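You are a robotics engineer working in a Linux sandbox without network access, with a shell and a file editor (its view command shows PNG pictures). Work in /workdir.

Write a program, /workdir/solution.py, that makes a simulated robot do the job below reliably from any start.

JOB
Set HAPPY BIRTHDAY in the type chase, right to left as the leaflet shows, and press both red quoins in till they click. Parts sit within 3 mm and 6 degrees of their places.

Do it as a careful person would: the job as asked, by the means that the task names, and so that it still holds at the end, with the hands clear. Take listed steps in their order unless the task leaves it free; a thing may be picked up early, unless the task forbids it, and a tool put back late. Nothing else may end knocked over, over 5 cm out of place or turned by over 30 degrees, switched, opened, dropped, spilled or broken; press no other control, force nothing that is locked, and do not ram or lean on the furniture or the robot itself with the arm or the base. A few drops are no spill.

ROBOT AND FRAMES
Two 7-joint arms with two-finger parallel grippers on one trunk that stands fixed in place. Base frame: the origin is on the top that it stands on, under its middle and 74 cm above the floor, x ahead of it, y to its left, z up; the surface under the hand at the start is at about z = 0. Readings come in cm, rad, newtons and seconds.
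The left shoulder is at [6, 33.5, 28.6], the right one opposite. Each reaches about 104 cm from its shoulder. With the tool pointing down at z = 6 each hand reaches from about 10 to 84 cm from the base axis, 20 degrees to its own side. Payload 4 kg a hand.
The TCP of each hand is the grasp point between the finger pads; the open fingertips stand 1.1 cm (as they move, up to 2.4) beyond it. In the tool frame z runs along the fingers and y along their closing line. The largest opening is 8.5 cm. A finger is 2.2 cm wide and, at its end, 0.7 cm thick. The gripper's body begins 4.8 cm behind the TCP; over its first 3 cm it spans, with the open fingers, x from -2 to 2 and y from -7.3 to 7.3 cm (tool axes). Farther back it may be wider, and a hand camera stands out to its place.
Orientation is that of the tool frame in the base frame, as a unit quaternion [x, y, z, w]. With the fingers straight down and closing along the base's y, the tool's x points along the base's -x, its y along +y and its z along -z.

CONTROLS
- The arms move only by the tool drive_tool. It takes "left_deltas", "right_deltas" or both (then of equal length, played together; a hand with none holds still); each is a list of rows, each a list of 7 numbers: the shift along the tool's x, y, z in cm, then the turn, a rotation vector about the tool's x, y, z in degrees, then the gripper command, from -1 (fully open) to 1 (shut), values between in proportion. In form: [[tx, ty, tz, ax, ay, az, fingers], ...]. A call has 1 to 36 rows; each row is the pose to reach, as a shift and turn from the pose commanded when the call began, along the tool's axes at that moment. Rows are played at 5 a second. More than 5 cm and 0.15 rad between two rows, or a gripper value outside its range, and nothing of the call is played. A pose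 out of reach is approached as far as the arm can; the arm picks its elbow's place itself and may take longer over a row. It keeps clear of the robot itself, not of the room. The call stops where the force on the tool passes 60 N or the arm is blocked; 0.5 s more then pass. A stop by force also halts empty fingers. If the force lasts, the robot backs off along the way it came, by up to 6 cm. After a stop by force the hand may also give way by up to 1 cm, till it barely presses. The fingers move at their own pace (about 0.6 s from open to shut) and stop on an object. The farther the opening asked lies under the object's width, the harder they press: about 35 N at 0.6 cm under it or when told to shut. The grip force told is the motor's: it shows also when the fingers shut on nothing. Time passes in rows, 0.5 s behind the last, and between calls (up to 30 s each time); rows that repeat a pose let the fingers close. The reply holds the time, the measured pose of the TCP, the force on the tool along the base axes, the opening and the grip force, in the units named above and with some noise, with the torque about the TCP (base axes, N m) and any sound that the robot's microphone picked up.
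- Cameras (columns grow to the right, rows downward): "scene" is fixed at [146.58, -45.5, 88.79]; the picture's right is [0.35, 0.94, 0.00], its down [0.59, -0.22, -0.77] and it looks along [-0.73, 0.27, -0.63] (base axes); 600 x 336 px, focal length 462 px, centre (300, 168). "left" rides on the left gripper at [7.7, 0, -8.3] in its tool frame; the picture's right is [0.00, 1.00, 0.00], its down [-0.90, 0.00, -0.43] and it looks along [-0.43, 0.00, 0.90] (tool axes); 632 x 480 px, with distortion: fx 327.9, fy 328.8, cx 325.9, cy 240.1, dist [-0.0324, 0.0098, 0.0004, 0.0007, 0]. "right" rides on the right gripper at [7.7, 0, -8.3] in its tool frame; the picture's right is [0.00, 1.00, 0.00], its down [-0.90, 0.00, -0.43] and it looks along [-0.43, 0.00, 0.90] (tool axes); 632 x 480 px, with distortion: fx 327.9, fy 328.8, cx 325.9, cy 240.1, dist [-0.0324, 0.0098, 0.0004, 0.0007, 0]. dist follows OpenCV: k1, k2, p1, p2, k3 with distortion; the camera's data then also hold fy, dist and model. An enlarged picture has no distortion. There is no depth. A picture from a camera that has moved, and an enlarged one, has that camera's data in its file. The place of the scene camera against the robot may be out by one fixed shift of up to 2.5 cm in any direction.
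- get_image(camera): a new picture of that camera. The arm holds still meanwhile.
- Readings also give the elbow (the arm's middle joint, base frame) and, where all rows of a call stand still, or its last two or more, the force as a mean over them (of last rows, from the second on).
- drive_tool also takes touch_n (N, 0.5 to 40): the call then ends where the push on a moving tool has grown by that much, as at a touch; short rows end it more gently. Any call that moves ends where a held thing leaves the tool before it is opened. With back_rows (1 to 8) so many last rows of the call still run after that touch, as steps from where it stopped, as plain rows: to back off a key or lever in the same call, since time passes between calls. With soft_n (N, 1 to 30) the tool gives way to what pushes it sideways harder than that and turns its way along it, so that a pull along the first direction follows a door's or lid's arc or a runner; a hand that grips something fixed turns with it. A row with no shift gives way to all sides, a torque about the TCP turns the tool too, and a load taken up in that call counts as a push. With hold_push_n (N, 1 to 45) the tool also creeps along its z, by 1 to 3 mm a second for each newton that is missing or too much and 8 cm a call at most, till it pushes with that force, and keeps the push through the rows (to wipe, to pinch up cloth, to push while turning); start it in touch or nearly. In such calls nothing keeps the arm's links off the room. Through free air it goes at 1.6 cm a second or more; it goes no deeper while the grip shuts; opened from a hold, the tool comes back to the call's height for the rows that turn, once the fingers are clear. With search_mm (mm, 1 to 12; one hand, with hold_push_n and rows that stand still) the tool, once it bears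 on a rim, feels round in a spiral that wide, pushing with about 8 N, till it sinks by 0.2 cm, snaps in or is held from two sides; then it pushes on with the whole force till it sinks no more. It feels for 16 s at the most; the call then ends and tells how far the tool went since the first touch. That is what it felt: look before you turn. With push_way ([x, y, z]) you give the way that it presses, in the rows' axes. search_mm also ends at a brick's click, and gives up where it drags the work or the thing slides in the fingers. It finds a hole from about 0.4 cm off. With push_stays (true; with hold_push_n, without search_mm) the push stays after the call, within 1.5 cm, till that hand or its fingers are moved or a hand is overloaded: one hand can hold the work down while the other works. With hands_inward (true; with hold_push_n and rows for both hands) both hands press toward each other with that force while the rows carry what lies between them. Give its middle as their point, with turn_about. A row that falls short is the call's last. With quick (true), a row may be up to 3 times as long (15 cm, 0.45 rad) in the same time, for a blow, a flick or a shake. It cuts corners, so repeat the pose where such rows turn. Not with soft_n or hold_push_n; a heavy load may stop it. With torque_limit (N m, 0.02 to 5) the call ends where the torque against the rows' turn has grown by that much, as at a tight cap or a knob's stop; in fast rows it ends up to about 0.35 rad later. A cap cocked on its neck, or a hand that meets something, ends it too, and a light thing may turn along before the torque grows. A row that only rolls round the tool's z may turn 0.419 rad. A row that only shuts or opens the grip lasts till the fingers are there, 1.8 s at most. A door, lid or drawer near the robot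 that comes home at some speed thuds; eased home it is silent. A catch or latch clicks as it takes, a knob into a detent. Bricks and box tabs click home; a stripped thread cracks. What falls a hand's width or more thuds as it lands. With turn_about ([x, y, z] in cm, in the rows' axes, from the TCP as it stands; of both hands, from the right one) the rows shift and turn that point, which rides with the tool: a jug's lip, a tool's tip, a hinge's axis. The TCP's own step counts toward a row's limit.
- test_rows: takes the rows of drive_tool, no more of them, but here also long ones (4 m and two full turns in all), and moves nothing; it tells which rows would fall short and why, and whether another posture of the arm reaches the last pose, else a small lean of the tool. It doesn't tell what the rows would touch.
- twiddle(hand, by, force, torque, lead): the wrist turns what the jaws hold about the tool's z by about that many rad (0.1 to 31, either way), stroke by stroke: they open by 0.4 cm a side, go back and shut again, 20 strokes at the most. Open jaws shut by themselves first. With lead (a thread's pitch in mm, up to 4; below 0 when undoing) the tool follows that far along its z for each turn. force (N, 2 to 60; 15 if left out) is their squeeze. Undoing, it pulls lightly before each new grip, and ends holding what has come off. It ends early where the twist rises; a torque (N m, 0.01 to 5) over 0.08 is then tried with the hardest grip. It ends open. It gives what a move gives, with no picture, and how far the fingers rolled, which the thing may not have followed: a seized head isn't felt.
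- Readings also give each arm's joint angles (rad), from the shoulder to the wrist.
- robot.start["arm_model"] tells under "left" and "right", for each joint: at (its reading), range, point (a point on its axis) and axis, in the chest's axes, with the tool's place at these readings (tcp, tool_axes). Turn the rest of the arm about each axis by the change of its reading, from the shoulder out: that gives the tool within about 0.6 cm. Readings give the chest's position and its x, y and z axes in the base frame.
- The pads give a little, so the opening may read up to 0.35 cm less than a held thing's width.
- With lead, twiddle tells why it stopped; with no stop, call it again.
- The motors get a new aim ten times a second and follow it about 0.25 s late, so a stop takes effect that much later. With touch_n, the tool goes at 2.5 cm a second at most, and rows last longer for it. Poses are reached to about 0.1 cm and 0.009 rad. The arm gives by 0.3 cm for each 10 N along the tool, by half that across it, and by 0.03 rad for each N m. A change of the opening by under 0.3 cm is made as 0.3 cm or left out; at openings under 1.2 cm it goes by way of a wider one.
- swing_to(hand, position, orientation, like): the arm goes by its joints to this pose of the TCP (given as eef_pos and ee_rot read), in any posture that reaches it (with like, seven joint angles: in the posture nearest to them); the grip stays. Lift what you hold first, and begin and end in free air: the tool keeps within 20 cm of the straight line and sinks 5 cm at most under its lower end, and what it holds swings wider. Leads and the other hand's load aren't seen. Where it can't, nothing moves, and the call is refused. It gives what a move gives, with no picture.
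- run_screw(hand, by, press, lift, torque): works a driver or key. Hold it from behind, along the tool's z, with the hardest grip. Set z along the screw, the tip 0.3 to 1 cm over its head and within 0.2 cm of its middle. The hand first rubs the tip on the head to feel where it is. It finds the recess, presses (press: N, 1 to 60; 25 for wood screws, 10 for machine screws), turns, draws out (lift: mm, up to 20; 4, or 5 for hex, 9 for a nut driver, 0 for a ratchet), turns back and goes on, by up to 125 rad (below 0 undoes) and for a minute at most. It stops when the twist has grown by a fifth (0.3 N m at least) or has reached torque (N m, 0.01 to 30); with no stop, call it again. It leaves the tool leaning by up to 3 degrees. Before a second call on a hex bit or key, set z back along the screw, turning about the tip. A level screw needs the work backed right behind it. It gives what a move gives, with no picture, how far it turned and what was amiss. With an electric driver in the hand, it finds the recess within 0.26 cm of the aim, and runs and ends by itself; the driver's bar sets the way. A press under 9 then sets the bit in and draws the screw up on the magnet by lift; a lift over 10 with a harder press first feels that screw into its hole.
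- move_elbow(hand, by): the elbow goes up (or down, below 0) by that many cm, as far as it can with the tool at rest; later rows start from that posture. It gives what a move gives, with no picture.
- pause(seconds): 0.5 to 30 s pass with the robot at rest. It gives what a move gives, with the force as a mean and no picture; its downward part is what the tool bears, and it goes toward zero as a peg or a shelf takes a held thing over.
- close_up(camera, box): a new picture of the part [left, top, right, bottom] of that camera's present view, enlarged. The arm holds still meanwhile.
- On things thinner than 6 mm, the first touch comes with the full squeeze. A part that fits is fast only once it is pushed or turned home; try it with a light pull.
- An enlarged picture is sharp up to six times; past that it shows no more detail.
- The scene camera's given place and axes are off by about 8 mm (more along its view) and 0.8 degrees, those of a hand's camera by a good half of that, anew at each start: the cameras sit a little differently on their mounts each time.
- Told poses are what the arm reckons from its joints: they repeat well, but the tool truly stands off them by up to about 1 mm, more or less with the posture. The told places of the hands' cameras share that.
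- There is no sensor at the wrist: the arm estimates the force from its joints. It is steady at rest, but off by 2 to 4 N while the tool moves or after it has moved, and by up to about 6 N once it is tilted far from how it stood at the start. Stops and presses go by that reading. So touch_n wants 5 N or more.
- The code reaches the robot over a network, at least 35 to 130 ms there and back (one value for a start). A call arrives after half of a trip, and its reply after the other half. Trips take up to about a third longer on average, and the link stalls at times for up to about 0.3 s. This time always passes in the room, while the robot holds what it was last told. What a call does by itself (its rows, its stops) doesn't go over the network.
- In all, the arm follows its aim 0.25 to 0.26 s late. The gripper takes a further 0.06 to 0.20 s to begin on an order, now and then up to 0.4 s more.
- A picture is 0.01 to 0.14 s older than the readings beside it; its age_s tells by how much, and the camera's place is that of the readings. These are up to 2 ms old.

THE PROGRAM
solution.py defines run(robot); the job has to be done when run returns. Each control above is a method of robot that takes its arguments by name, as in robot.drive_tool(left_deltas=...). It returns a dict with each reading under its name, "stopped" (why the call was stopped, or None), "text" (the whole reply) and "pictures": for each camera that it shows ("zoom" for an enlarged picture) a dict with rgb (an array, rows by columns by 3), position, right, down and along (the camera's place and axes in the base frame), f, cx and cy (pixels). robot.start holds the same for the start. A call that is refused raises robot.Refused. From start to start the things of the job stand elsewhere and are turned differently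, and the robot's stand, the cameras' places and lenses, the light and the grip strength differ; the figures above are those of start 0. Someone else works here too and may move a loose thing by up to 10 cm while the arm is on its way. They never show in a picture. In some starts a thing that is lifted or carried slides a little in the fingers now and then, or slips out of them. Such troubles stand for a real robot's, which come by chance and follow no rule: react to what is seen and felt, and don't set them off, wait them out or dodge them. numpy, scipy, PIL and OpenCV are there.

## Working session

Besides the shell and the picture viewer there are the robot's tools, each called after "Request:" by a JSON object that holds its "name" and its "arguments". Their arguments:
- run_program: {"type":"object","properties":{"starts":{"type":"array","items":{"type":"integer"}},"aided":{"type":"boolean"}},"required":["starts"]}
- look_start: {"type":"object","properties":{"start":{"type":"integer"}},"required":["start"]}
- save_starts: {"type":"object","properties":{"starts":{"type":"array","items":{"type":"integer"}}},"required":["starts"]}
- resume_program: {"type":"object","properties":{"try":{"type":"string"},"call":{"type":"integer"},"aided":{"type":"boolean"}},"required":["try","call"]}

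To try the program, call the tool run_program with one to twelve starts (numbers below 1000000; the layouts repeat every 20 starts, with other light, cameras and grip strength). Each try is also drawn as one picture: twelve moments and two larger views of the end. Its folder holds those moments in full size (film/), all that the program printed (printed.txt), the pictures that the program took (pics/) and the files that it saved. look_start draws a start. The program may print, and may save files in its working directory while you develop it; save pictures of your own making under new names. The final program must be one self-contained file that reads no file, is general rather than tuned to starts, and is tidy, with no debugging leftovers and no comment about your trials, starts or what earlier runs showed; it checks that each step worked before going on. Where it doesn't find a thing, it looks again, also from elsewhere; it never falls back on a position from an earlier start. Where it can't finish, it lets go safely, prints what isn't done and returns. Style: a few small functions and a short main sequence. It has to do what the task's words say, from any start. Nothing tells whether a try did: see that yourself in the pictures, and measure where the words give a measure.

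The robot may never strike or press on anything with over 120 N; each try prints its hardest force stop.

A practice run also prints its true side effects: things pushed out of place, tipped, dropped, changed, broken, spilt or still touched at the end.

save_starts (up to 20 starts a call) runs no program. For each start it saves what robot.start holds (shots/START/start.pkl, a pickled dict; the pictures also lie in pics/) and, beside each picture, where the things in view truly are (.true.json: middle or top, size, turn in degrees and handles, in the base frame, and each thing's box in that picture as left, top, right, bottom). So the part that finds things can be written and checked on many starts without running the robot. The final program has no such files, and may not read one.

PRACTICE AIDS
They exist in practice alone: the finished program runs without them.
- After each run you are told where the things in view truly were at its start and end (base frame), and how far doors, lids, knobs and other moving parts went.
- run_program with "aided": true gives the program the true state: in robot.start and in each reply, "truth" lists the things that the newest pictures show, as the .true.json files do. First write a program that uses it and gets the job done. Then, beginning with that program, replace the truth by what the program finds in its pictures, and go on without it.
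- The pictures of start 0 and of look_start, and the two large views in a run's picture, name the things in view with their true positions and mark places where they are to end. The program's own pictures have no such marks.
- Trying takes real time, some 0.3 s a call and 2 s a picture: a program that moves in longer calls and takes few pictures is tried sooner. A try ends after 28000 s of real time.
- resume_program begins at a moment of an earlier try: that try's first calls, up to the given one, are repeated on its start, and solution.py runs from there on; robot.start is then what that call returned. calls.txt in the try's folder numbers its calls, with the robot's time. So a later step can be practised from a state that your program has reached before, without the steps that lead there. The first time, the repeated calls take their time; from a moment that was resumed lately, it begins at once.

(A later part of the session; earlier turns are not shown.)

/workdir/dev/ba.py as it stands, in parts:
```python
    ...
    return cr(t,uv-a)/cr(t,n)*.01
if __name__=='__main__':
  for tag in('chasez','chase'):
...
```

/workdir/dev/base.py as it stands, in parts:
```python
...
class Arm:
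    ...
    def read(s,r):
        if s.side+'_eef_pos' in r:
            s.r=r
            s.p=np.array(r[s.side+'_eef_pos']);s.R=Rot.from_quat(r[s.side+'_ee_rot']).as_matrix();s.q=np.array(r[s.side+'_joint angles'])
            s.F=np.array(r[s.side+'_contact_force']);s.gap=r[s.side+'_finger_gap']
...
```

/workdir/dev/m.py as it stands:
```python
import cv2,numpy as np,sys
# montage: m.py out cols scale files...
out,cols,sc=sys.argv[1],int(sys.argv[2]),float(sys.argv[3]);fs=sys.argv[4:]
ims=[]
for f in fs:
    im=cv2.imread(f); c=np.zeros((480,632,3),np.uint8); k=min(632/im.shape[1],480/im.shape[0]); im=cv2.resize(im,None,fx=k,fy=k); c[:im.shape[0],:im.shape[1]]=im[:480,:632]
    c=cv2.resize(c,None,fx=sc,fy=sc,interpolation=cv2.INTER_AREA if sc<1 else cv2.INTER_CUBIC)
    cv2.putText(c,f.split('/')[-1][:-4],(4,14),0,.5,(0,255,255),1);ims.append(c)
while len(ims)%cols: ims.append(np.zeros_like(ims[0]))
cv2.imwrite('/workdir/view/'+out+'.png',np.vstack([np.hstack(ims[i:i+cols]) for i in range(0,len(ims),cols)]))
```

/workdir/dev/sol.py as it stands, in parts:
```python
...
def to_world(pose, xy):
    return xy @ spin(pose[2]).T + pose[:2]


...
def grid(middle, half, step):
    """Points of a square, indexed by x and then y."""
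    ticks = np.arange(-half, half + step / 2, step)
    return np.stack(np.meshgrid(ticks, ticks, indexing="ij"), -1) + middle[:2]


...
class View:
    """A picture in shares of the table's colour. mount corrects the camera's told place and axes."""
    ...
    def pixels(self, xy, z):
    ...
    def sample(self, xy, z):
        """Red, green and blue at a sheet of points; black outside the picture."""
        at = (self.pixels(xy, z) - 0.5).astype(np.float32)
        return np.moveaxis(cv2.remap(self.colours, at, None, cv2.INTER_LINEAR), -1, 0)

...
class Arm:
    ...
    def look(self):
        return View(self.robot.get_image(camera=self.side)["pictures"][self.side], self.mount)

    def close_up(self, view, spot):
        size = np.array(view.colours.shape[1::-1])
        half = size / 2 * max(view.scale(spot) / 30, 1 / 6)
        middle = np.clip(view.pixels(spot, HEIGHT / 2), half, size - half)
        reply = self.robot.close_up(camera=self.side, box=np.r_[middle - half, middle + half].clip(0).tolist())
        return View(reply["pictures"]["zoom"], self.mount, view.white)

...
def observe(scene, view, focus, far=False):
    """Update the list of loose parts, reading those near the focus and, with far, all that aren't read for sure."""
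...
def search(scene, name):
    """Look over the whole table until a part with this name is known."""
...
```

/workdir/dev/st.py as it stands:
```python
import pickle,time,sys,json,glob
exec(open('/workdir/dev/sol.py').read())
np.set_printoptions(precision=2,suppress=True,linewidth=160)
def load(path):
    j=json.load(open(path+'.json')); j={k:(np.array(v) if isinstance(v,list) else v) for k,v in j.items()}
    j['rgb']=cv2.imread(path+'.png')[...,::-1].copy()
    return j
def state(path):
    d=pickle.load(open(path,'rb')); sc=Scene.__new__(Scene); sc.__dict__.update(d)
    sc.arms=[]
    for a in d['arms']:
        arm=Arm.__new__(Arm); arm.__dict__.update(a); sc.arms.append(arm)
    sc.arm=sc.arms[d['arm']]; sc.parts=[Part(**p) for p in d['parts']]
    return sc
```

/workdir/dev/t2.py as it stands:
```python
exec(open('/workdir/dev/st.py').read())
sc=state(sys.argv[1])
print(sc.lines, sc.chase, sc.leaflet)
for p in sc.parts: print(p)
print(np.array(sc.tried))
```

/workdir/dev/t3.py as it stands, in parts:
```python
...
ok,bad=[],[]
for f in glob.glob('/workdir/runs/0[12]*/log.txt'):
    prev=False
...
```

View /workdir/view/a.png

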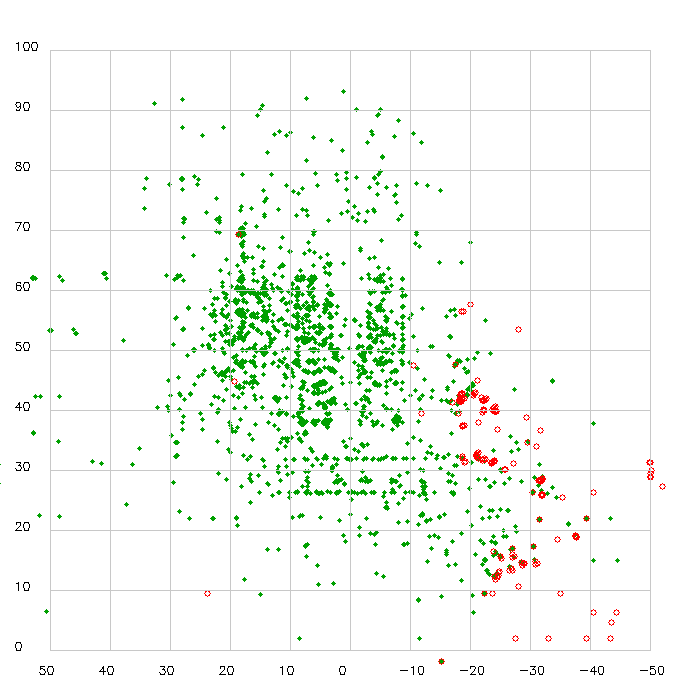

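```bash
cd /workdir; python3 dev/t2.py runs/020_start19/state2147.pkl; grep -v "  verify\|swing " runs/020_start7/log.txt | awk '/^\[ (45[0-9]|46[0-9]|69[0-9]|70[0-9]|71[0-9]) /' | cut -c1-250
```

```text
[[np.float64(4.678282825001421), np.float64(2.702774566085162), np.float64(0.8701834099994837), np.float64(-0.8942669960631299), np.float64(-2.602585017806571), np.float64(-4.451292508903285)], [np.float64(7.181861855295196)]] [54.9   6.    3.14] [ 59.   -25.5    3.14]
Part(name='Y', pose=array([78.46, -7.78,  1.54]), base=0.0, misfit=np.float64(0.04100449928680416), half=array([0.97, 1.2 ]))
Part(name='N', pose=array([83.73, 12.19, -0.  ]), base=0.0, misfit=np.float64(0.06255791746526931), half=array([0.98, 1.2 ]))
Part(name='D', pose=array([73.58, 17.9 ,  5.09]), base=0.0, misfit=np.float64(0.04654490714015658), half=array([0.95, 1.2 ]))
Part(name='A', pose=array([66.14, 26.38,  0.68]), base=0.0, misfit=np.float64(0.03496562408912977), half=array([1.02, 1.2 ]))
Part(name='R', pose=array([33.08, -6.56,  4.11]), base=0.0, misfit=np.float64(0.04107866782918353), half=array([0.89, 1.2 ]))
Part(name='I', pose=array([61.37, -3.57,  0.2 ]), base=0.0, misfit=np.float64(0.02025116415451794), half=array([0.5, 1.2]))
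Part(name='I', pose=array([61.37, -3.57,  3.34]), base=0.0, misfit=np.float64(0.019098482506994027), half=array([0.5, 1.2]))
Part(name='T', pose=array([73.45,  4.47,  0.9 ]), base=0.0, misfit=np.float64(0.02504942207866386), half=array([0.84, 1.2 ]))
Part(name='quoin', pose=array([39.01,  1.93,  0.46]), base=0.0, misfit=np.float64(0.006337205330963076), half=array([0.97, 1.17]))
Part(name='E', pose=array([37.82, 11.82,  3.16]), base=0.0, misfit=np.float64(0.05069919372522759), half=array([0.75, 1.2 ]))
Part(name=None, pose=array([50.  , -6.  , -4.71]), base=0.0, misfit=1.0, half=array([1.28, 1.16]))
[]
[ 450  787.7   532]     drive r [56.99 -3.53  9.1 ] at [ 0.04  0.03 -0.02] F [ 0.1 -1.9  0.6] gap 2.4  
[ 451  789.9   533] DROP A at [1.86 2.61]
[ 451  789.9   533] TROUBLE the part slipped out of the fingers (on purpose) [57.02 -3.59  9.07]
[ 453  791.5   534]   TRUTH [('h block', [55.8, -17.8, 1.2], 45.0, 90), ('h block', [59.7, -3.2, 2.0], 0.0, 0), ('a block', [56.8, -3.3, 2.4], 2.0, 38)]
[ 453  791.5   534] > back_off 
[ 454  792.3   535]     drive r [57.02 -3.59  9.2 ] at [0.02 0.06 0.02] F [ 0.1 -1.8  1.4] gap 4.67  
[ 454  792.3   535] > take_stock  ([57.02 -3.59  9.07] [55.13 -6.14 -0.  ])
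[ 454  792.3   535] > inspect  [57.02 -3.59  9.07]
[ 454  792.3   535] > aim_camera  [57.02 -3.59  9.07] 26
[ 456  796.0   537]     drive r [61.55 -6.21 17.01] at [-0.03 -0.03 -0.06] F [ 0.6 -1.3 -0.5] gap 8.48  
[ 458  796.0   538] < read_block T[ 56.14 -18.2  133.88]b0.0m1.00 
[ 458  796.0   538] < measure_chase True [55.15 -6.14] 0.00 
[ 458  796.0   538] < stray_at None[56.98 -4.15 90.  ]b1.8m1.00 None[56.98 -4.15 90.  ]b1.8m1.00[1.6 2. ] None[ 56.02 -16.67  90.  ]b1.8m1.00[1.84 2.64] TRUE [('h block', [59.7, -3.2, 2.0], 0.0, 0), ('a block', [56.8, -3.3, 2.4], 2.0, 38)]
[ 460  801.0   541]     drive r [56.98 -4.15  9.15] at [-0.01  0.02 -0.05] F [ 0.6  0.5 -1.8] gap 3.84  
[ 460  801.0   541] < hover_over (G(right tw270 ln0 sh0.00 pl1.2 fetch) None[56.98 -4.15 90.  ]b0.8m1.00) 
[ 461  802.0   542]     drive r [56.98 -4.15  9.15] at [-0.01  0.02 -0.05] F [ 0.5  0.4 -1.8] gap 2.84  
[ 462  802.9   542]     drive r [56.98 -4.15  6.35] at [-0.    0.01 -0.01] F [ 0.9 -0.6 -0.6] gap 2.84  
[ 463  804.7   544]     drive r [56.98 -4.15  4.35] at [0.07 0.33 1.07] F [ 0.4 -0.4 -1.3] gap 2.84 TOUCH t7
[ 463  804.7   544] TROUBLE the fingers met something on the way down [57.05 -3.82  5.42]
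[ 463  804.7   544] > back_off 
[ 464  805.6   544]     drive r [56.98 -4.15  9.2 ] at [0.07 0.25 0.04] F [ 0.6 -0.3 -1. ] gap 2.84  
[ 464  805.6   544] > take_stock  ([57.05 -3.82  5.42] [55.15 -6.14  0.  ])
[ 464  805.6   544] > inspect  [57.05 -3.82  5.42]
[ 464  805.6   544] > aim_camera  [57.05 -3.82  5.42] 26
[ 466  809.4   546]     drive r [61.58 -6.44 17.01] at [ 0.03  0.03 -0.07] F [ 0.2 -1.1 -0.2] gap 8.53  
[ 468  809.4   548] < read_block T[ 56.12 -18.23 134.1 ]b0.0m1.00 
[ 468  809.4   548] < measure_chase True [55.14 -6.15] 0.00 
[ 468  809.4   548] < stray_at None[56.97 -4.22 90.  ]b1.8m1.00 None[56.97 -4.22 90.  ]b1.8m1.00[1.6  1.92] None[ 56.01 -16.82  90.  ]b1.8m1.00[2.   2.56] TRUE [('h block', [59.7, -3.2, 2.0], 0.0, 0), ('a block', [56.8, -3.3, 2.4], 1.0, 38)]
[ 690 1193.0   817]     drive r [57.02 -4.13  9.15] at [ 0.02  0.02 -0.03] F [ 1.6 -1.9 -0.4] gap 3.16  
[ 691 1194.0   817]     drive r [57.02 -4.13  6.35] at [-0.    0.04 -0.04] F [ 0.7 -1.8  0.5] gap 3.16  
[ 692 1195.7   818]     drive r [57.02 -4.13  4.35] at [-0.01  0.13  0.98] F [ 0.5 -1.   2.4] gap 3.16 TOUCH t7
[ 692 1195.7   818] TROUBLE the fingers met something on the way down [57.01 -4.    5.33]
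[ 692 1195.7   818] > back_off 
[ 693 1196.7   819]     drive r [57.02 -4.13  9.2 ] at [-0.   -0.    0.02] F [ 0.8 -0.5 -2. ] gap 3.16  
[ 693 1196.7   819] > take_stock  ([57.01 -4.    5.33] [55.14 -6.21 -0.  ])
[ 693 1196.7   819] > inspect  [57.01 -4.    5.33]
[ 693 1196.7   819] > aim_camera  [57.01 -4.    5.33] 26
[ 695 1200.8   822]     drive r [61.54 -6.62 17.01] at [-0.    0.04 -0.01] F [ 1.1 -1.  -0.3] gap 8.48  
[ 697 1200.8   823] < read_block T[  52.66  -16.12 -130.6 ]b0.0m1.00 
[ 697 1200.8   823] < measure_chase True [55.14 -6.13] 0.00 
[ 697 1200.8   823] < stray_at None[56.89 -4.24 90.  ]b1.8m1.00 None[56.89 -4.24 90.  ]b1.8m1.00[1.76 2.  ] None[ 52.89 -15.58  50.71]b1.8m1.00[2.26 2.51] TRUE [('h block', [59.7, -3.2, 2.0], 0.0, 0), ('a block', [56.8, -3.4, 2.4], 0.0, 43)]
[ 699 1206.0   826]     drive r [56.89 -4.24  9.15] at [-0.01  0.04 -0.01] F [ 2.  -0.8 -0.7] gap 3.92  
[ 699 1206.0   826] < hover_over (G(right tw270 ln0 sh0.00 pl1.2 fetch) None[56.89 -4.24 90.  ]b0.8m1.00) 
[ 700 1207.1   827]     drive r [56.89 -4.24  9.15] at [-0.01  0.04 -0.01] F [ 2.1 -0.8 -0.7] gap 2.92  
[ 701 1208.1   827]     drive r [56.89 -4.24  6.35] at [ 0.01  0.03 -0.03] F [ 1.  -0.2 -0.2] gap 2.92  
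[ 702 1210.2   829]     drive r [56.89 -4.24  4.35] at [0.06 0.38 0.86] F [ 0.9  0.2 -0.1] gap 2.92 TOUCH t7
[ 702 1210.2   829] TROUBLE the fingers met something on the way down [56.95 -3.86  5.21]
[ 702 1210.2   829] > back_off 
[ 703 1211.1   829]     drive r [56.89 -4.24  9.2 ] at [0.02 0.28 0.01] F [ 1.5 -1.   0. ] gap 2.92  
[ 703 1211.1   829] > take_stock  ([56.95 -3.86  5.21] [55.14 -6.13  0.  ])
[ 703 1211.1   829] > inspect  [56.95 -3.86  5.21]
[ 703 1211.1   829] > aim_camera  [56.95 -3.86  5.21] 26
[ 705 1215.2   831]     drive r [61.48 -6.48 17.01] at [-0.02 -0.   -0.02] F [ 1.7 -0.8  0.2] gap 8.53  
[ 707 1215.2   833] < read_block T[  52.65  -16.13 -130.57]b0.0m1.00 
[ 707 1215.2   833] < measure_chase True [55.13 -6.15] 0.02 
[ 707 1215.2   833] < stray_at None[56.83 -3.94 90.  ]b1.8m1.00 None[56.83 -3.94 90.  ]b1.8m1.00[2.08 2.  ] None[ 52.87 -15.58  49.76]b1.8m1.00[2.24 2.52] TRUE [('h block', [59.7, -3.2, 2.0], 0.0, 0), ('a block', [56.7, -3.3, 2.3], 0.0, 69)]
[ 709 1220.0   836]     drive r [56.83 -3.94  9.15] at [ 0.05 -0.02 -0.03] F [0.6 0.2 0. ] gap 4.72  
[ 709 1220.0   836] < hover_over (G(right tw255 ln0 sh0.00 pl1.2 fetch) None[56.83 -3.94 90.  ]b0.8m1.00) 
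[ 710 1221.0   836]     drive r [56.83 -3.94  9.15] at [ 0.05 -0.02 -0.03] F [0.8 0.2 0.1] gap 3.72  
[ 711 1222.0   837]     drive r [56.83 -3.94  6.35] at [ 0.01 -0.02 -0.03] F [ 0.6 -0.8 -1. ] gap 3.72  
[ 712 1223.8   838]     drive r [56.83 -3.94  4.35] at [0.02 0.02 0.02] F [ 1.3 -1.1  0.5] gap 3.72  t7
[ 713 1225.0   839]     drive r [56.83 -3.94  4.35] at [-0.05  0.59  0.12] F [3.2 5.4 1.7] gap 2.56  
[ 714 1226.0   840]   TEXT drive_tool ['stops so far: 1, the hardest at 112 N', 'stopped in row 3 (right hand): the force on the tool passed its limit at 112 N (the readings are from after the stop); the commanded pose is now the measured one']
[ 714 1226.0   840] TROUBLE the part slipped out of the fingers [56.63 -3.44  5.73]
[ 715 1227.6   840]   TEXT pause ['stops so far: 1, the hardest at 112 N']
[ 716 1227.6   841]   TRUTH [('h block', [52.9, -16.7, 0.9], 62.0, 90), ('h block', [59.7, -3.2, 2.0], 0.0, 0), ('a block', [49.1, -27.0, 1.0], 144.0, 90)]
[ 716 1227.6   841]     drive r [56.83 -3.94  9.15] at [-0.2   0.5  -3.42] F [ 1.5 -1.3 -0.5] gap 0.0  
[ 716 1227.6   841] > back_off 
[ 717 1228.7   841]   TEXT drive_tool ['stops so far: 1, the hardest at 112 N']
[ 717 1228.7   841]     drive r [56.83 -3.94  9.2 ] at [-0.31  0.35 -0.26] F [ 1.3 -0.5  0.2] gap 0.0  
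[ 717 1228.7   841] > take_stock  ([56.63 -3.44  5.73] [55.13 -6.15  0.  ])
[ 717 1228.7   841] > inspect  [56.63 -3.44  5.73]
[ 717 1228.7   841] > aim_camera  [56.63 -3.44  5.73] 26
[ 718 1231.1   843]   TEXT swing_to ['stops so far: 1, the hardest at 112 N']
[ 719 1232.7   844]   TEXT drive_tool ['stops so far: 1, the hardest at 112 N']
[ 719 1232.7   844]     drive r [59.25 -7.97 17.01] at [-0.01  0.02 -0.06] F [ 0.6 -0.6 -0.3] gap 8.53  
```

```bash
cd /workdir; cat > dev/strays.py <<'EOF'
"""collect looks at strays on the chase: (run dir, picture, state, truth)"""
exec(open('/workdir/dev/st.py').read())
import re,os,ast
def looks(run):
    pics=sorted((int(os.path.basename(p).split('_')[0]),p[:-4]) for p in glob.glob(run+'/pics/*.png'))
    pics=[p for n,p in pics if n>0]
    lines=open(run+'/log.txt').read().split('\n')
    calls=[l.split()[-1] for l in open(run+'/calls.txt')]
    shots=[i+1 for i,c in enumerate(calls) if c in('get_image','close_up')]
    bycall=dict(zip(shots,pics))
    states=sorted(int(re.findall(r'state(\d+)',s)[0]) for s in glob.glob(run+'/state*.pkl'))
    for l in lines:
        m=re.match(r'\[ *(\d+).*< stray_at (\S+).* TRUE (.*)',l)
        if m:
            n=int(m[1]); 
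            k=max(c for c in shots if c<=n and calls[c-1]=='get_image')
            st=[s for s in states if s<=n]
            if st and k in bycall and n-st[-1]<12: yield bycall[k],f'{run}/state{st[-1]}.pkl',ast.literal_eval(m[3])
def rect(view,sc,spot,half=5,step=0.04,z=2.4):
    xy=to_world(np.r_[spot[:2],sc.chase[2]],grid(np.zeros(2),half,step))
    at=(view.pixels(xy,z)-.5).astype(np.float32)
    return cv2.remap(view.picture['rgb'],at,None,cv2.INTER_CUBIC)[...,::-1].copy()
if __name__=='__main__':
    ims=[]
    for run in sorted(glob.glob('/workdir/runs/'+sys.argv[1]+'*')):
        for pic,st,truth in looks(run):
            odd=[t for t in truth if t[1][2]>2.05 or t[3]>3 and t[1][2]>1.4]
            if not odd: continue
            sc=state(st); side=pic.split('_')[-1]
            if side not in('left','right'): print('?',pic); continue
            view=View(load(pic),[a for a in sc.arms if a.side==side][0].mount)
            im=rect(view,sc,np.array(odd[0][1]))
            cv2.putText(im,pic.split('/')[3][4:]+' '+pic.split('/')[-1],(3,12),0,.4,(0,255,255)); cv2.putText(im,f'{odd[0][0][:6]} z{odd[0][1][2]} t{odd[0][3]}',(3,245),0,.45,(0,255,255))
            ims.append(im)
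    while len(ims)%6: ims.append(0*ims[0])
    cv2.imwrite('/workdir/view/a.png',np.vstack([np.hstack(ims[i:i+6]) for i in range(0,len(ims),6)]))
EOF
python3 dev/strays.py 020
```

```text
(no output)
```

View /workdir/view/a.png

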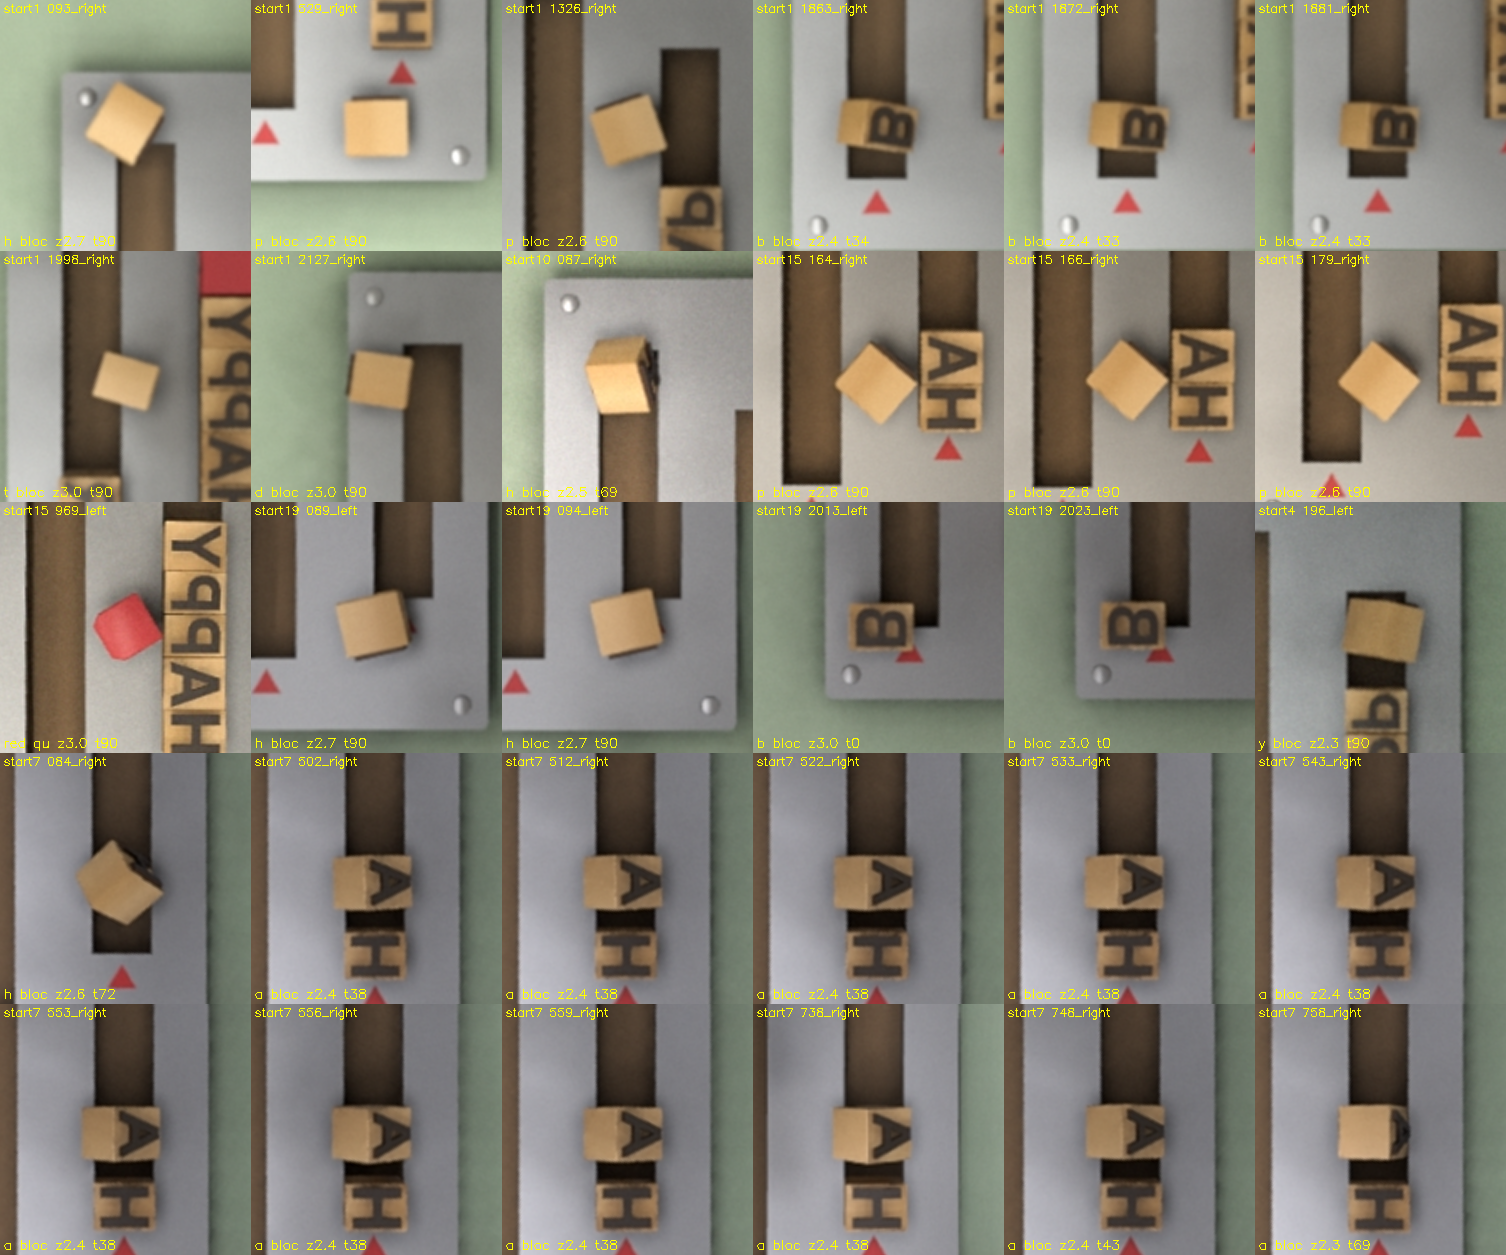

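```bash
cd /workdir; grep -v "  verify\|swing \| drive " runs/020_start15/log.txt | awk '/^\[ (90[0-9]|91[0-9]|92[0-9]|11[3-8][0-9]) |^\[11[3-8][0-9]/' | cut -c1-200 | head -60; ls runs/020_start15/pics | grep zoom.png | sort -n | awk -F_ '$1>960 && $1<1300' | tr '\n' ' '
```

```text
[ 903 1376.2  1017] DROP quoin at [-0.96 -1.31]
[ 903 1376.2  1017] TROUBLE the part slipped out of the fingers (on purpose) [52.4  -2.03  9.11]
[ 905 1377.8  1018]   TRUTH [('p block', [54.2, -3.2, 2.0], -1.0, 0), ('p block', [55.9, -3.2, 2.0], 0.0, 0), ('y block', [52.4, -3.2, 2.0], -1.0, 0), ('y block', [43.9, 6.0, 1.2], -136.0, 90), ('red 
[ 905 1377.8  1018] > back_off 
[ 906 1378.7  1019] > take_stock  ([52.4  -2.03  9.11] [54.88 -6.11  0.  ])
[ 906 1378.7  1019] > inspect  [52.4  -2.03  9.11]
[ 906 1378.7  1019] > aim_camera  [52.4  -2.03  9.11] 26
[ 910 1381.6  1022] < read_block T[43.83  6.   45.05]b0.0m1.00 
[ 910 1381.6  1022] < measure_chase True [54.92 -6.02] 0.02 
[ 910 1381.6  1022] < stray_at None None[44.2   5.61 45.  ]b1.8m1.00[2.04 2.83] None[55.62 -6.07 32.01]b1.8m1.00[2.22 2.52] TRUE [('p block', [54.2, -3.2, 2.0], -1.0, 0), ('p block', [55.9, -3.2, 2.0]
[ 910 1381.6  1022] > inspect  [54.88 -6.11  0.  ]
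[ 910 1381.6  1022] > aim_camera  [54.88 -6.11  0.  ] 26
[ 912 1384.1  1024] < measure_chase True [54.93 -6.05] -0.01 
[ 912 1384.1  1025] < stray_at None[55.52 -5.96 29.74]b1.8m1.00 None[44.2   5.61 45.  ]b1.8m1.00[2.04 2.83] None[55.52 -5.96 29.74]b1.8m1.00[2.23 2.32] TRUE [('p block', [54.2, -3.2, 2.0], -1.0, 0), (
[ 914 1388.3  1028] < hover_over (G(left tw180 ln0 sh0.00 pl1.2 fetch) None[55.52 -5.96 29.74]b2.15m1.00) 
[ 919 1394.8  1032] > put_down 
[ 924 1402.0  1037] > aim_camera  [62.    8.   -5.76] 26
[ 928 1405.3  1041] < read_block quoin[62.04  7.95 29.84]b0.0m0.14 
[ 929 1405.3  1041] < read_block T[ 43.64   6.16 135.04]b0.0m1.00 
[ 929 1405.3  1042] < stray_at None quoin[62.04  7.95 29.84]b0.0m0.14[1.94 2.34] None[43.7  6.3  0. ]b0.0m1.00[2.8 2.8] TRUE [('red quoin', [62.1, 8.0, 1.2], 30.0, 90)]
[ 929 1405.3  1042] > inspect  [62.04  7.95  0.52]
[ 929 1405.3  1042] > aim_camera  [62.04  7.95  0.52] 26
[1130 1714.3  1264] < hover_over (G(left tw180 ln0 sh0.25 pl1.1 direct) quoin[38.    4.   29.74]b0.0m1.00) 
[1132 1714.3  1265] < read_block quoin[ 37.99   3.91 -61.14]b0.0m0.06 
[1133 1719.8  1267] < hover_over (G(left tw180 ln0 sh0.25 pl1.1 direct) quoin[ 37.99   3.91 118.86]b0.0m0.06) 
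[1135 1719.8  1268] < read_block quoin[38.    3.95 29.58]b0.0m0.09 
[1136 1725.3  1271] < hover_over (G(left tw180 ln0 sh0.25 pl1.1 direct) quoin[38.    3.95 29.58]b0.0m0.09) 
[1138 1725.3  1272] < read_block quoin[ 37.98   3.91 119.02]b0.0m0.06 
[1139 1730.9  1275] < hover_over (G(left tw180 ln0 sh0.25 pl1.1 direct) quoin[ 37.98   3.91 119.02]b0.0m0.06) 
[1141 1730.9  1276] < read_block quoin[38.    3.94 29.01]b0.0m0.09 
[1143 1735.1  1279] < hover_over (G(left tw90 ln-15 sh0.00 pl1.2 fetch) quoin[  38.      3.94 -150.99]b0.0m0.09) 
[1145 1735.1  1280] < read_block quoin[38.06  3.93 29.24]b0.0m0.08 
[1146 1735.1  1280] < approach (G(left tw90 ln-15 sh0.00 pl1.2 fetch) quoin[  38.06    3.93 -150.76]b0.0m0.08) 
[1151 1741.5  1284] > put_down 
[1156 1747.7  1288] > approach  quoin
[1158 1752.7  1291] < hover_over (G(left tw0 ln0 sh-0.25 pl1.1 direct) quoin[  38.      4.   -150.76]b0.0m1.00) 
[1160 1752.7  1292] < read_block quoin[ 37.88   3.96 118.21]b0.0m0.06 
[1161 1758.2  1294] < hover_over (G(left tw0 ln0 sh-0.25 pl1.1 direct) quoin[ 37.88   3.96 -61.79]b0.0m0.06) 
[1163 1758.2  1296] < read_block quoin[37.93  4.02 29.3 ]b0.0m0.09 
[1164 1763.8  1298] < hover_over (G(left tw0 ln0 sh-0.25 pl1.1 direct) quoin[  37.93    4.02 -150.7 ]b0.0m0.09) 
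[1166 1763.8  1299] < read_block quoin[ 37.88   3.96 118.4 ]b0.0m0.06 
[1167 1769.4  1302] < hover_over (G(left tw0 ln0 sh-0.25 pl1.1 direct) quoin[ 37.88   3.96 -61.6 ]b0.0m0.06) 
[1169 1769.4  1303] < read_block quoin[37.92  3.98 28.91]b0.0m0.09 
[1171 1773.2  1305] < hover_over (G(left tw90 ln15 sh0.00 pl1.2 fetch) quoin[  37.92    3.98 -151.09]b0.0m0.09) 
[1173 1773.2  1306] < read_block quoin[37.88  4.02 28.77]b0.0m0.08 
[1174 1773.2  1307] < approach (G(left tw90 ln15 sh0.00 pl1.2 fetch) quoin[  37.88    4.02 -151.23]b0.0m0.08) 
[1179 1779.6  1311] > put_down 
[1184 1785.9  1316] TROUBLE the quoin couldn't be taken upright [38.23  3.6   8.19]
[1184 1785.9  1316] > back_off 
[1185 1786.7  1316] > take_stock  ([38.23  3.6   8.19] [54.93 -6.05 -0.  ])
[1185 1786.7  1316] > inspect  [38.23  3.6   8.19]
[1185 1786.7  1316] > aim_camera  [38.23  3.6   8.19] 26
[1189 1790.0  1319] < read_block quoin[37.96  3.86 27.59]b0.0m0.14 
[1189 1790.0  1320] < read_block T[  44.03    6.04 -135.27]b0.0m1.00 
[1189 1790.0  1320] < stray_at None quoin[37.96  3.86 27.59]b0.0m0.14[1.94 2.34] None[44.09  5.98 45.  ]b0.0m1.00[2.49 2.43] TRUE [('red quoin', [38.0, 3.9, 1.2], 28.0, 90)]
[1189 1790.0  1320] > inspect  [54.93 -6.05 -0.  ]
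[1189 1790.0  1320] > aim_camera  [54.93 -6.05 -0.  ] 26
967_zoom.png 985_zoom.png 986_zoom.png 989_zoom.png 990_zoom.png 993_zoom.png 1013_zoom.png 1034_zoom.png 1054_zoom.png 1075_zoom.png 1095_zoom.png 1115_zoom.png 1136_zoom.png 1139_zoom.png 1142_zoom.png 1145_zoom.png 1149_zoom.png 1164_zoom.png 1167_zoom.png 1170_zoom.png 1173_zoom.png 1178_zoom.png 1193_zoom.png 1196_zoom.png 1199_zoom.png 1202_zoom.png 1206_zoom.png 1221_zoom.png 1224_zoom.png 1227_zoom.png 1230_zoom.png 1234_zoom.png 1251_zoom.png 1254_zoom.png 1255_zoom.png 1258_zoom.png 1278_zoom.png 1298_zoom.png 
```

```bash
cd /workdir; p=runs/020_start15/pics; python3 dev/m.py a 3 0.8 $p/967_zoom.png $p/985_zoom.png $p/989_zoom.png $p/1136_zoom.png $p/1139_zoom.png $p/1149_zoom.png; grep -h "read_block quoin" runs/01[89]*/log.txt runs/020_start{1,4,19,10}/log.txt | sed 's/.*b0.0m//' | sort | uniq -c
```

```text
     76 0.00 
     34 0.01 
      1 0.07 
      1 0.10 
      1 0.21 
      1 0.22 
      1 0.23 
      1 0.40 
      1 0.45 
      1 0.55 
```

View /workdir/view/a.png

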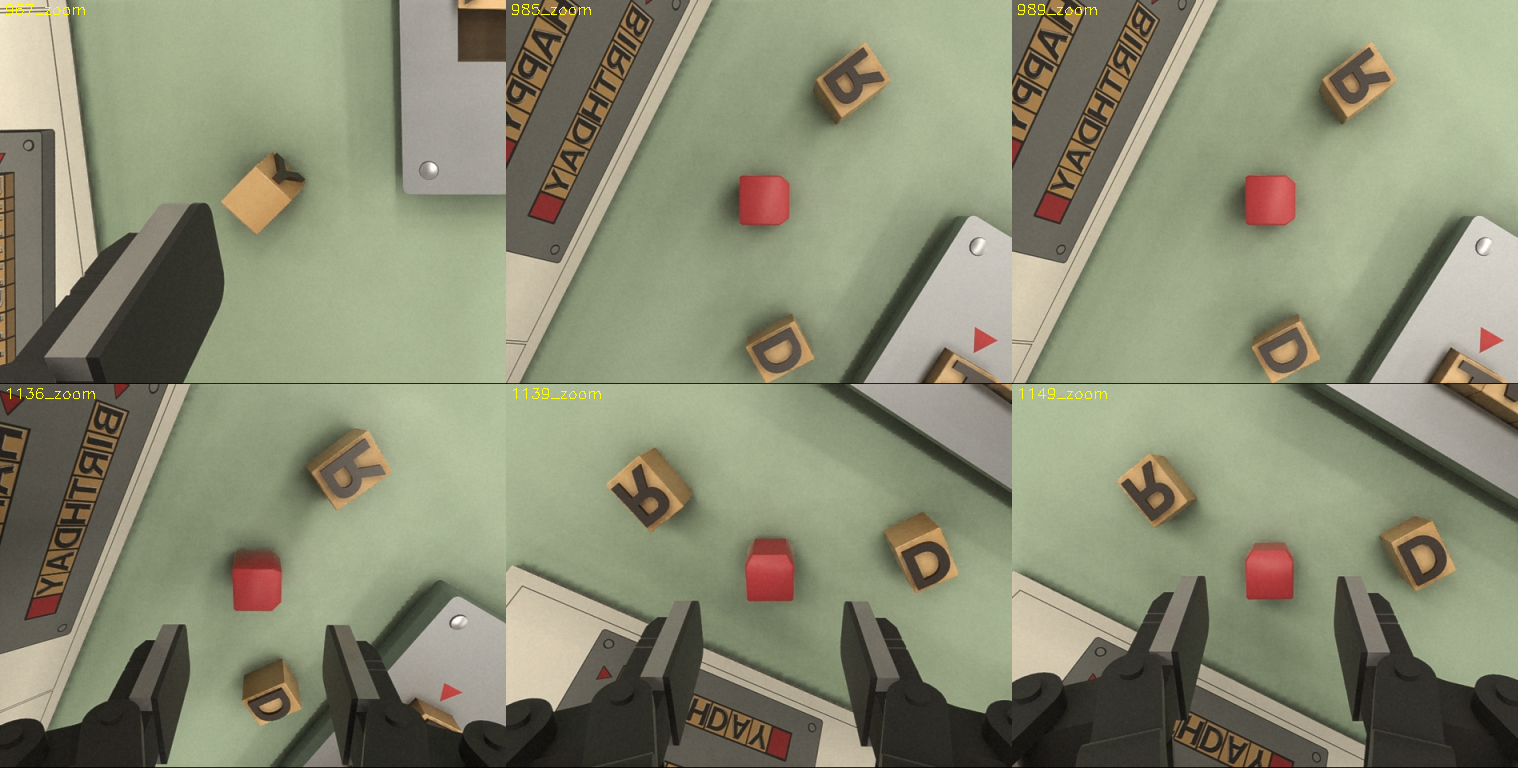

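```bash
cd /workdir; cat > dev/t4.py <<'EOF'
import cv2,numpy as np,glob
ims=[]
for n in (985,1136,1139,1145,1149,1178,1206,1234):
    im=cv2.imread(f'/workdir/runs/020_start15/pics/{n}_zoom.png')
    c=im[240-60:240+60,316-60:316+60+20][:, 10:130]
    ims.append(cv2.resize(c,None,fx=3.2,fy=3.2,interpolation=cv2.INTER_CUBIC))
cv2.imwrite('/workdir/view/a.png',np.vstack([np.hstack(ims[:4]),np.hstack(ims[4:])]))
EOF
python3 dev/t4.py
```

```text
(no output)
```

View /workdir/view/a.png

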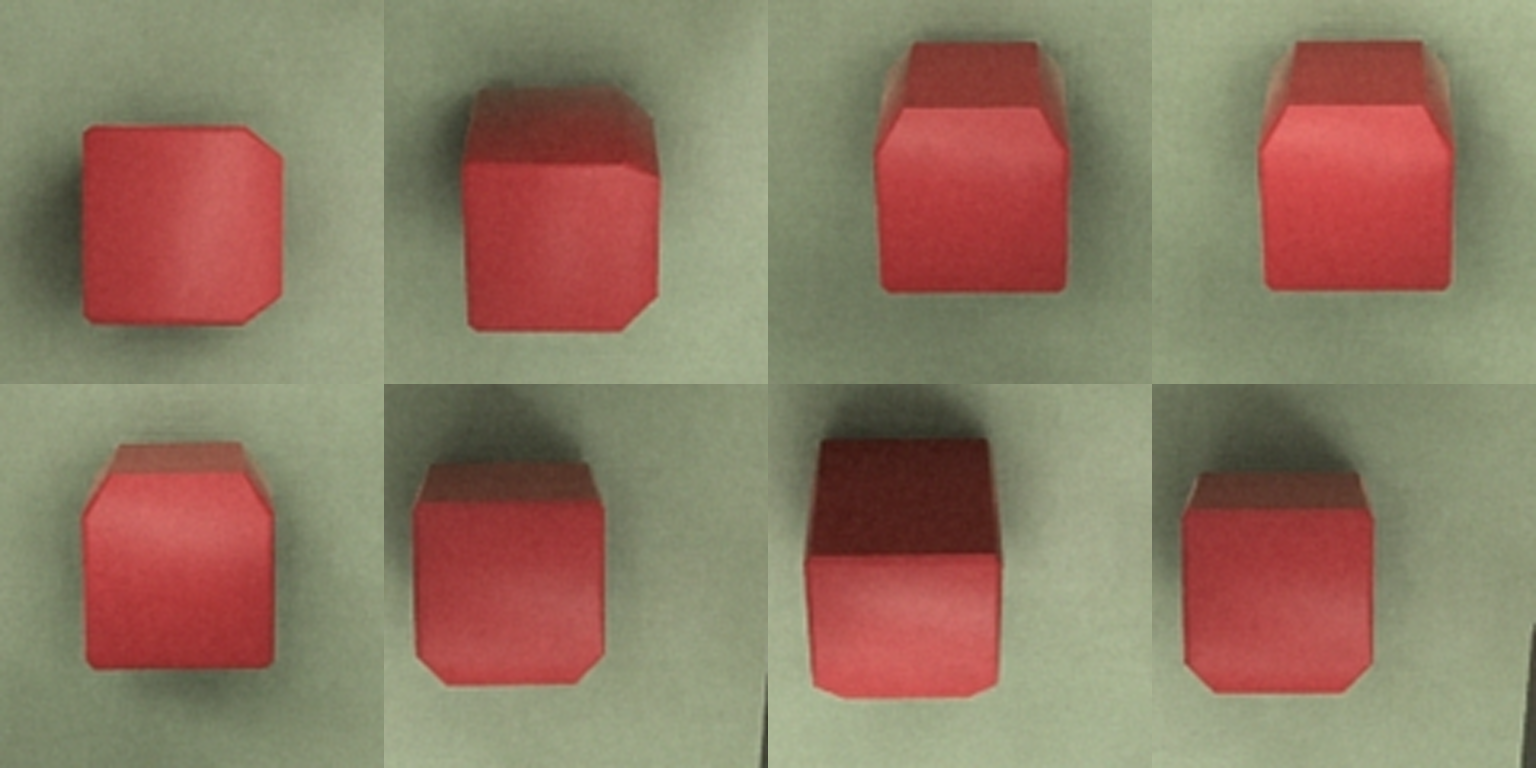

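```bash
cd /workdir
grep -h "verify" runs/01[89]*/log.txt runs/020*/log.txt | sed 's/.*verify \(.\).*b0.8m\([0-9.]*\).*/\1 \2/' | awk '{b=int($2*20)/20; c[b]++} END{for(k in c) print k,c[k]}' | sort -n; grep -H "verify" runs/01[89]*/log.txt runs/020*/log.txt | awk '{l=$0; sub(/.*b0.8m/,"",l); if (l+0>0.26) print}' | cut -c1-150 | head -40
```

```text
0 20
0.05 374
0.1 276
0.15 131
0.2 18
0.25 2
0.3 1
runs/020_start19/log.txt:[1972 3062.9  2170]   verify P[  55.8     3.12 -179.17]b0.8m0.30 [-0.15  0.06  0.01]
```

```bash
cd /workdir; cat > dev/sides.py <<'EOF'
exec(open('/workdir/dev/st.py').read())
import re,os,ast
def sequences(run):
    pics=sorted((int(os.path.basename(p).split('_')[0]),p[:-4]) for p in glob.glob(run+'/pics/*.png'))
    pics=[p for n,p in pics if n>0]
    lines=open(run+'/log.txt').read().split('\n')
    calls=[l.split()[-1] for l in open(run+'/calls.txt')]
    shots=[i+1 for i,c in enumerate(calls) if c in('get_image','close_up')]
    bycall=dict(zip(shots,pics))
    st=sorted(glob.glob(run+'/state*.pkl'))[0]
    seen=set(); cur=None
    for l in lines:
        m=re.match(r'\[ *(\d+).*< stray_at None\[([^\]]*)\]b0.0m1.00 .*',l)
        if m:
            pose=np.array(m[2].split(),float); h=re.search(re.escape(m[2])+r'\]b0.0m1.00\[([^\]]*)\]',l); t=ast.literal_eval(l.split(' TRUE ')[1])
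            cur=(pose,np.array(h[1].split(),float)/2,t,[])
        m=re.match(r'\[ *(\d+).*< wood_on_side',l)
        if m and cur and int(m[1]) in bycall:
            cur[3].append(bycall[int(m[1])])
            if len(cur[3])==4 and cur[2]:
                key=(cur[2][0][0],cur[2][0][1][2],round(cur[2][0][2]/30),cur[2][0][3])
                if key not in seen: seen.add(key); yield st,*cur
ims=[]
for run in sorted(glob.glob('/workdir/runs/020*')):
    for st,pose,half,t,pics in sequences(run):
        sc=state(st); out=[]; row=[]
        for pic in pics:
            side=pic.split('_')[-1]
            view=View(load(pic),[a for a in sc.arms if a.side==side][0].mount)
            d=view.eye[:2]-pose[:2]; k=round((np.arctan2(d[1],d[0])-np.radians(pose[2]))/(np.pi/2))
            way=np.radians(pose[2])+k*np.pi/2
            o, wide = np.roll(half, k)
            across, z = np.meshgrid(np.linspace(-0.6, 0.6, 25) * wide, np.linspace(0.45, 1.5, 22))
            xy = to_world(np.r_[pose[:2], way], np.stack([np.full_like(across, o-0.1), across], -1))
            r,g,b=ndimage.gaussian_filter(view.sample(xy,z),(0,1,1))
            out.append(f'{np.percentile(r,10):.2f}/{np.percentile(r-b,10):.2f}/{np.percentile(r,10)/np.percentile(r,90):.2f}')
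            c=view.pixels(pose[:2],1.0).astype(int); im=view.picture['rgb'][c[1]-30:c[1]+30,c[0]-30:c[0]+30,::-1]
            row.append(cv2.resize(im,(120,120)))
        print(len(ims),run[-7:],t[0],*out); ims.append(np.hstack(row))
while len(ims)%3: ims.append(0*ims[0])
cv2.imwrite('/workdir/view/a.png',np.vstack([np.hstack([np.pad(x,((2,2),(8,8),(0,0))) for x in ims[i:i+3]]) for i in range(0,len(ims),3)]))
EOF
python3 dev/sides.py
```

```text
0 _start1 ('h block', [48.1, -18.0, 0.9], 59.0, 90) 0.63/0.29/0.69 0.85/0.35/0.76 0.21/0.04/0.58 0.39/0.15/0.72
1 start10 ('h block', [47.5, -17.6, 1.2], 57.0, 90) 0.65/0.30/0.82 0.84/0.31/0.82 0.45/0.14/0.68 0.20/0.03/0.52
2 _start7 ('h block', [55.2, -17.2, 1.2], 45.0, 90) 0.52/0.24/0.76 0.82/0.33/0.77 0.49/0.19/0.70 0.18/0.02/0.68
```

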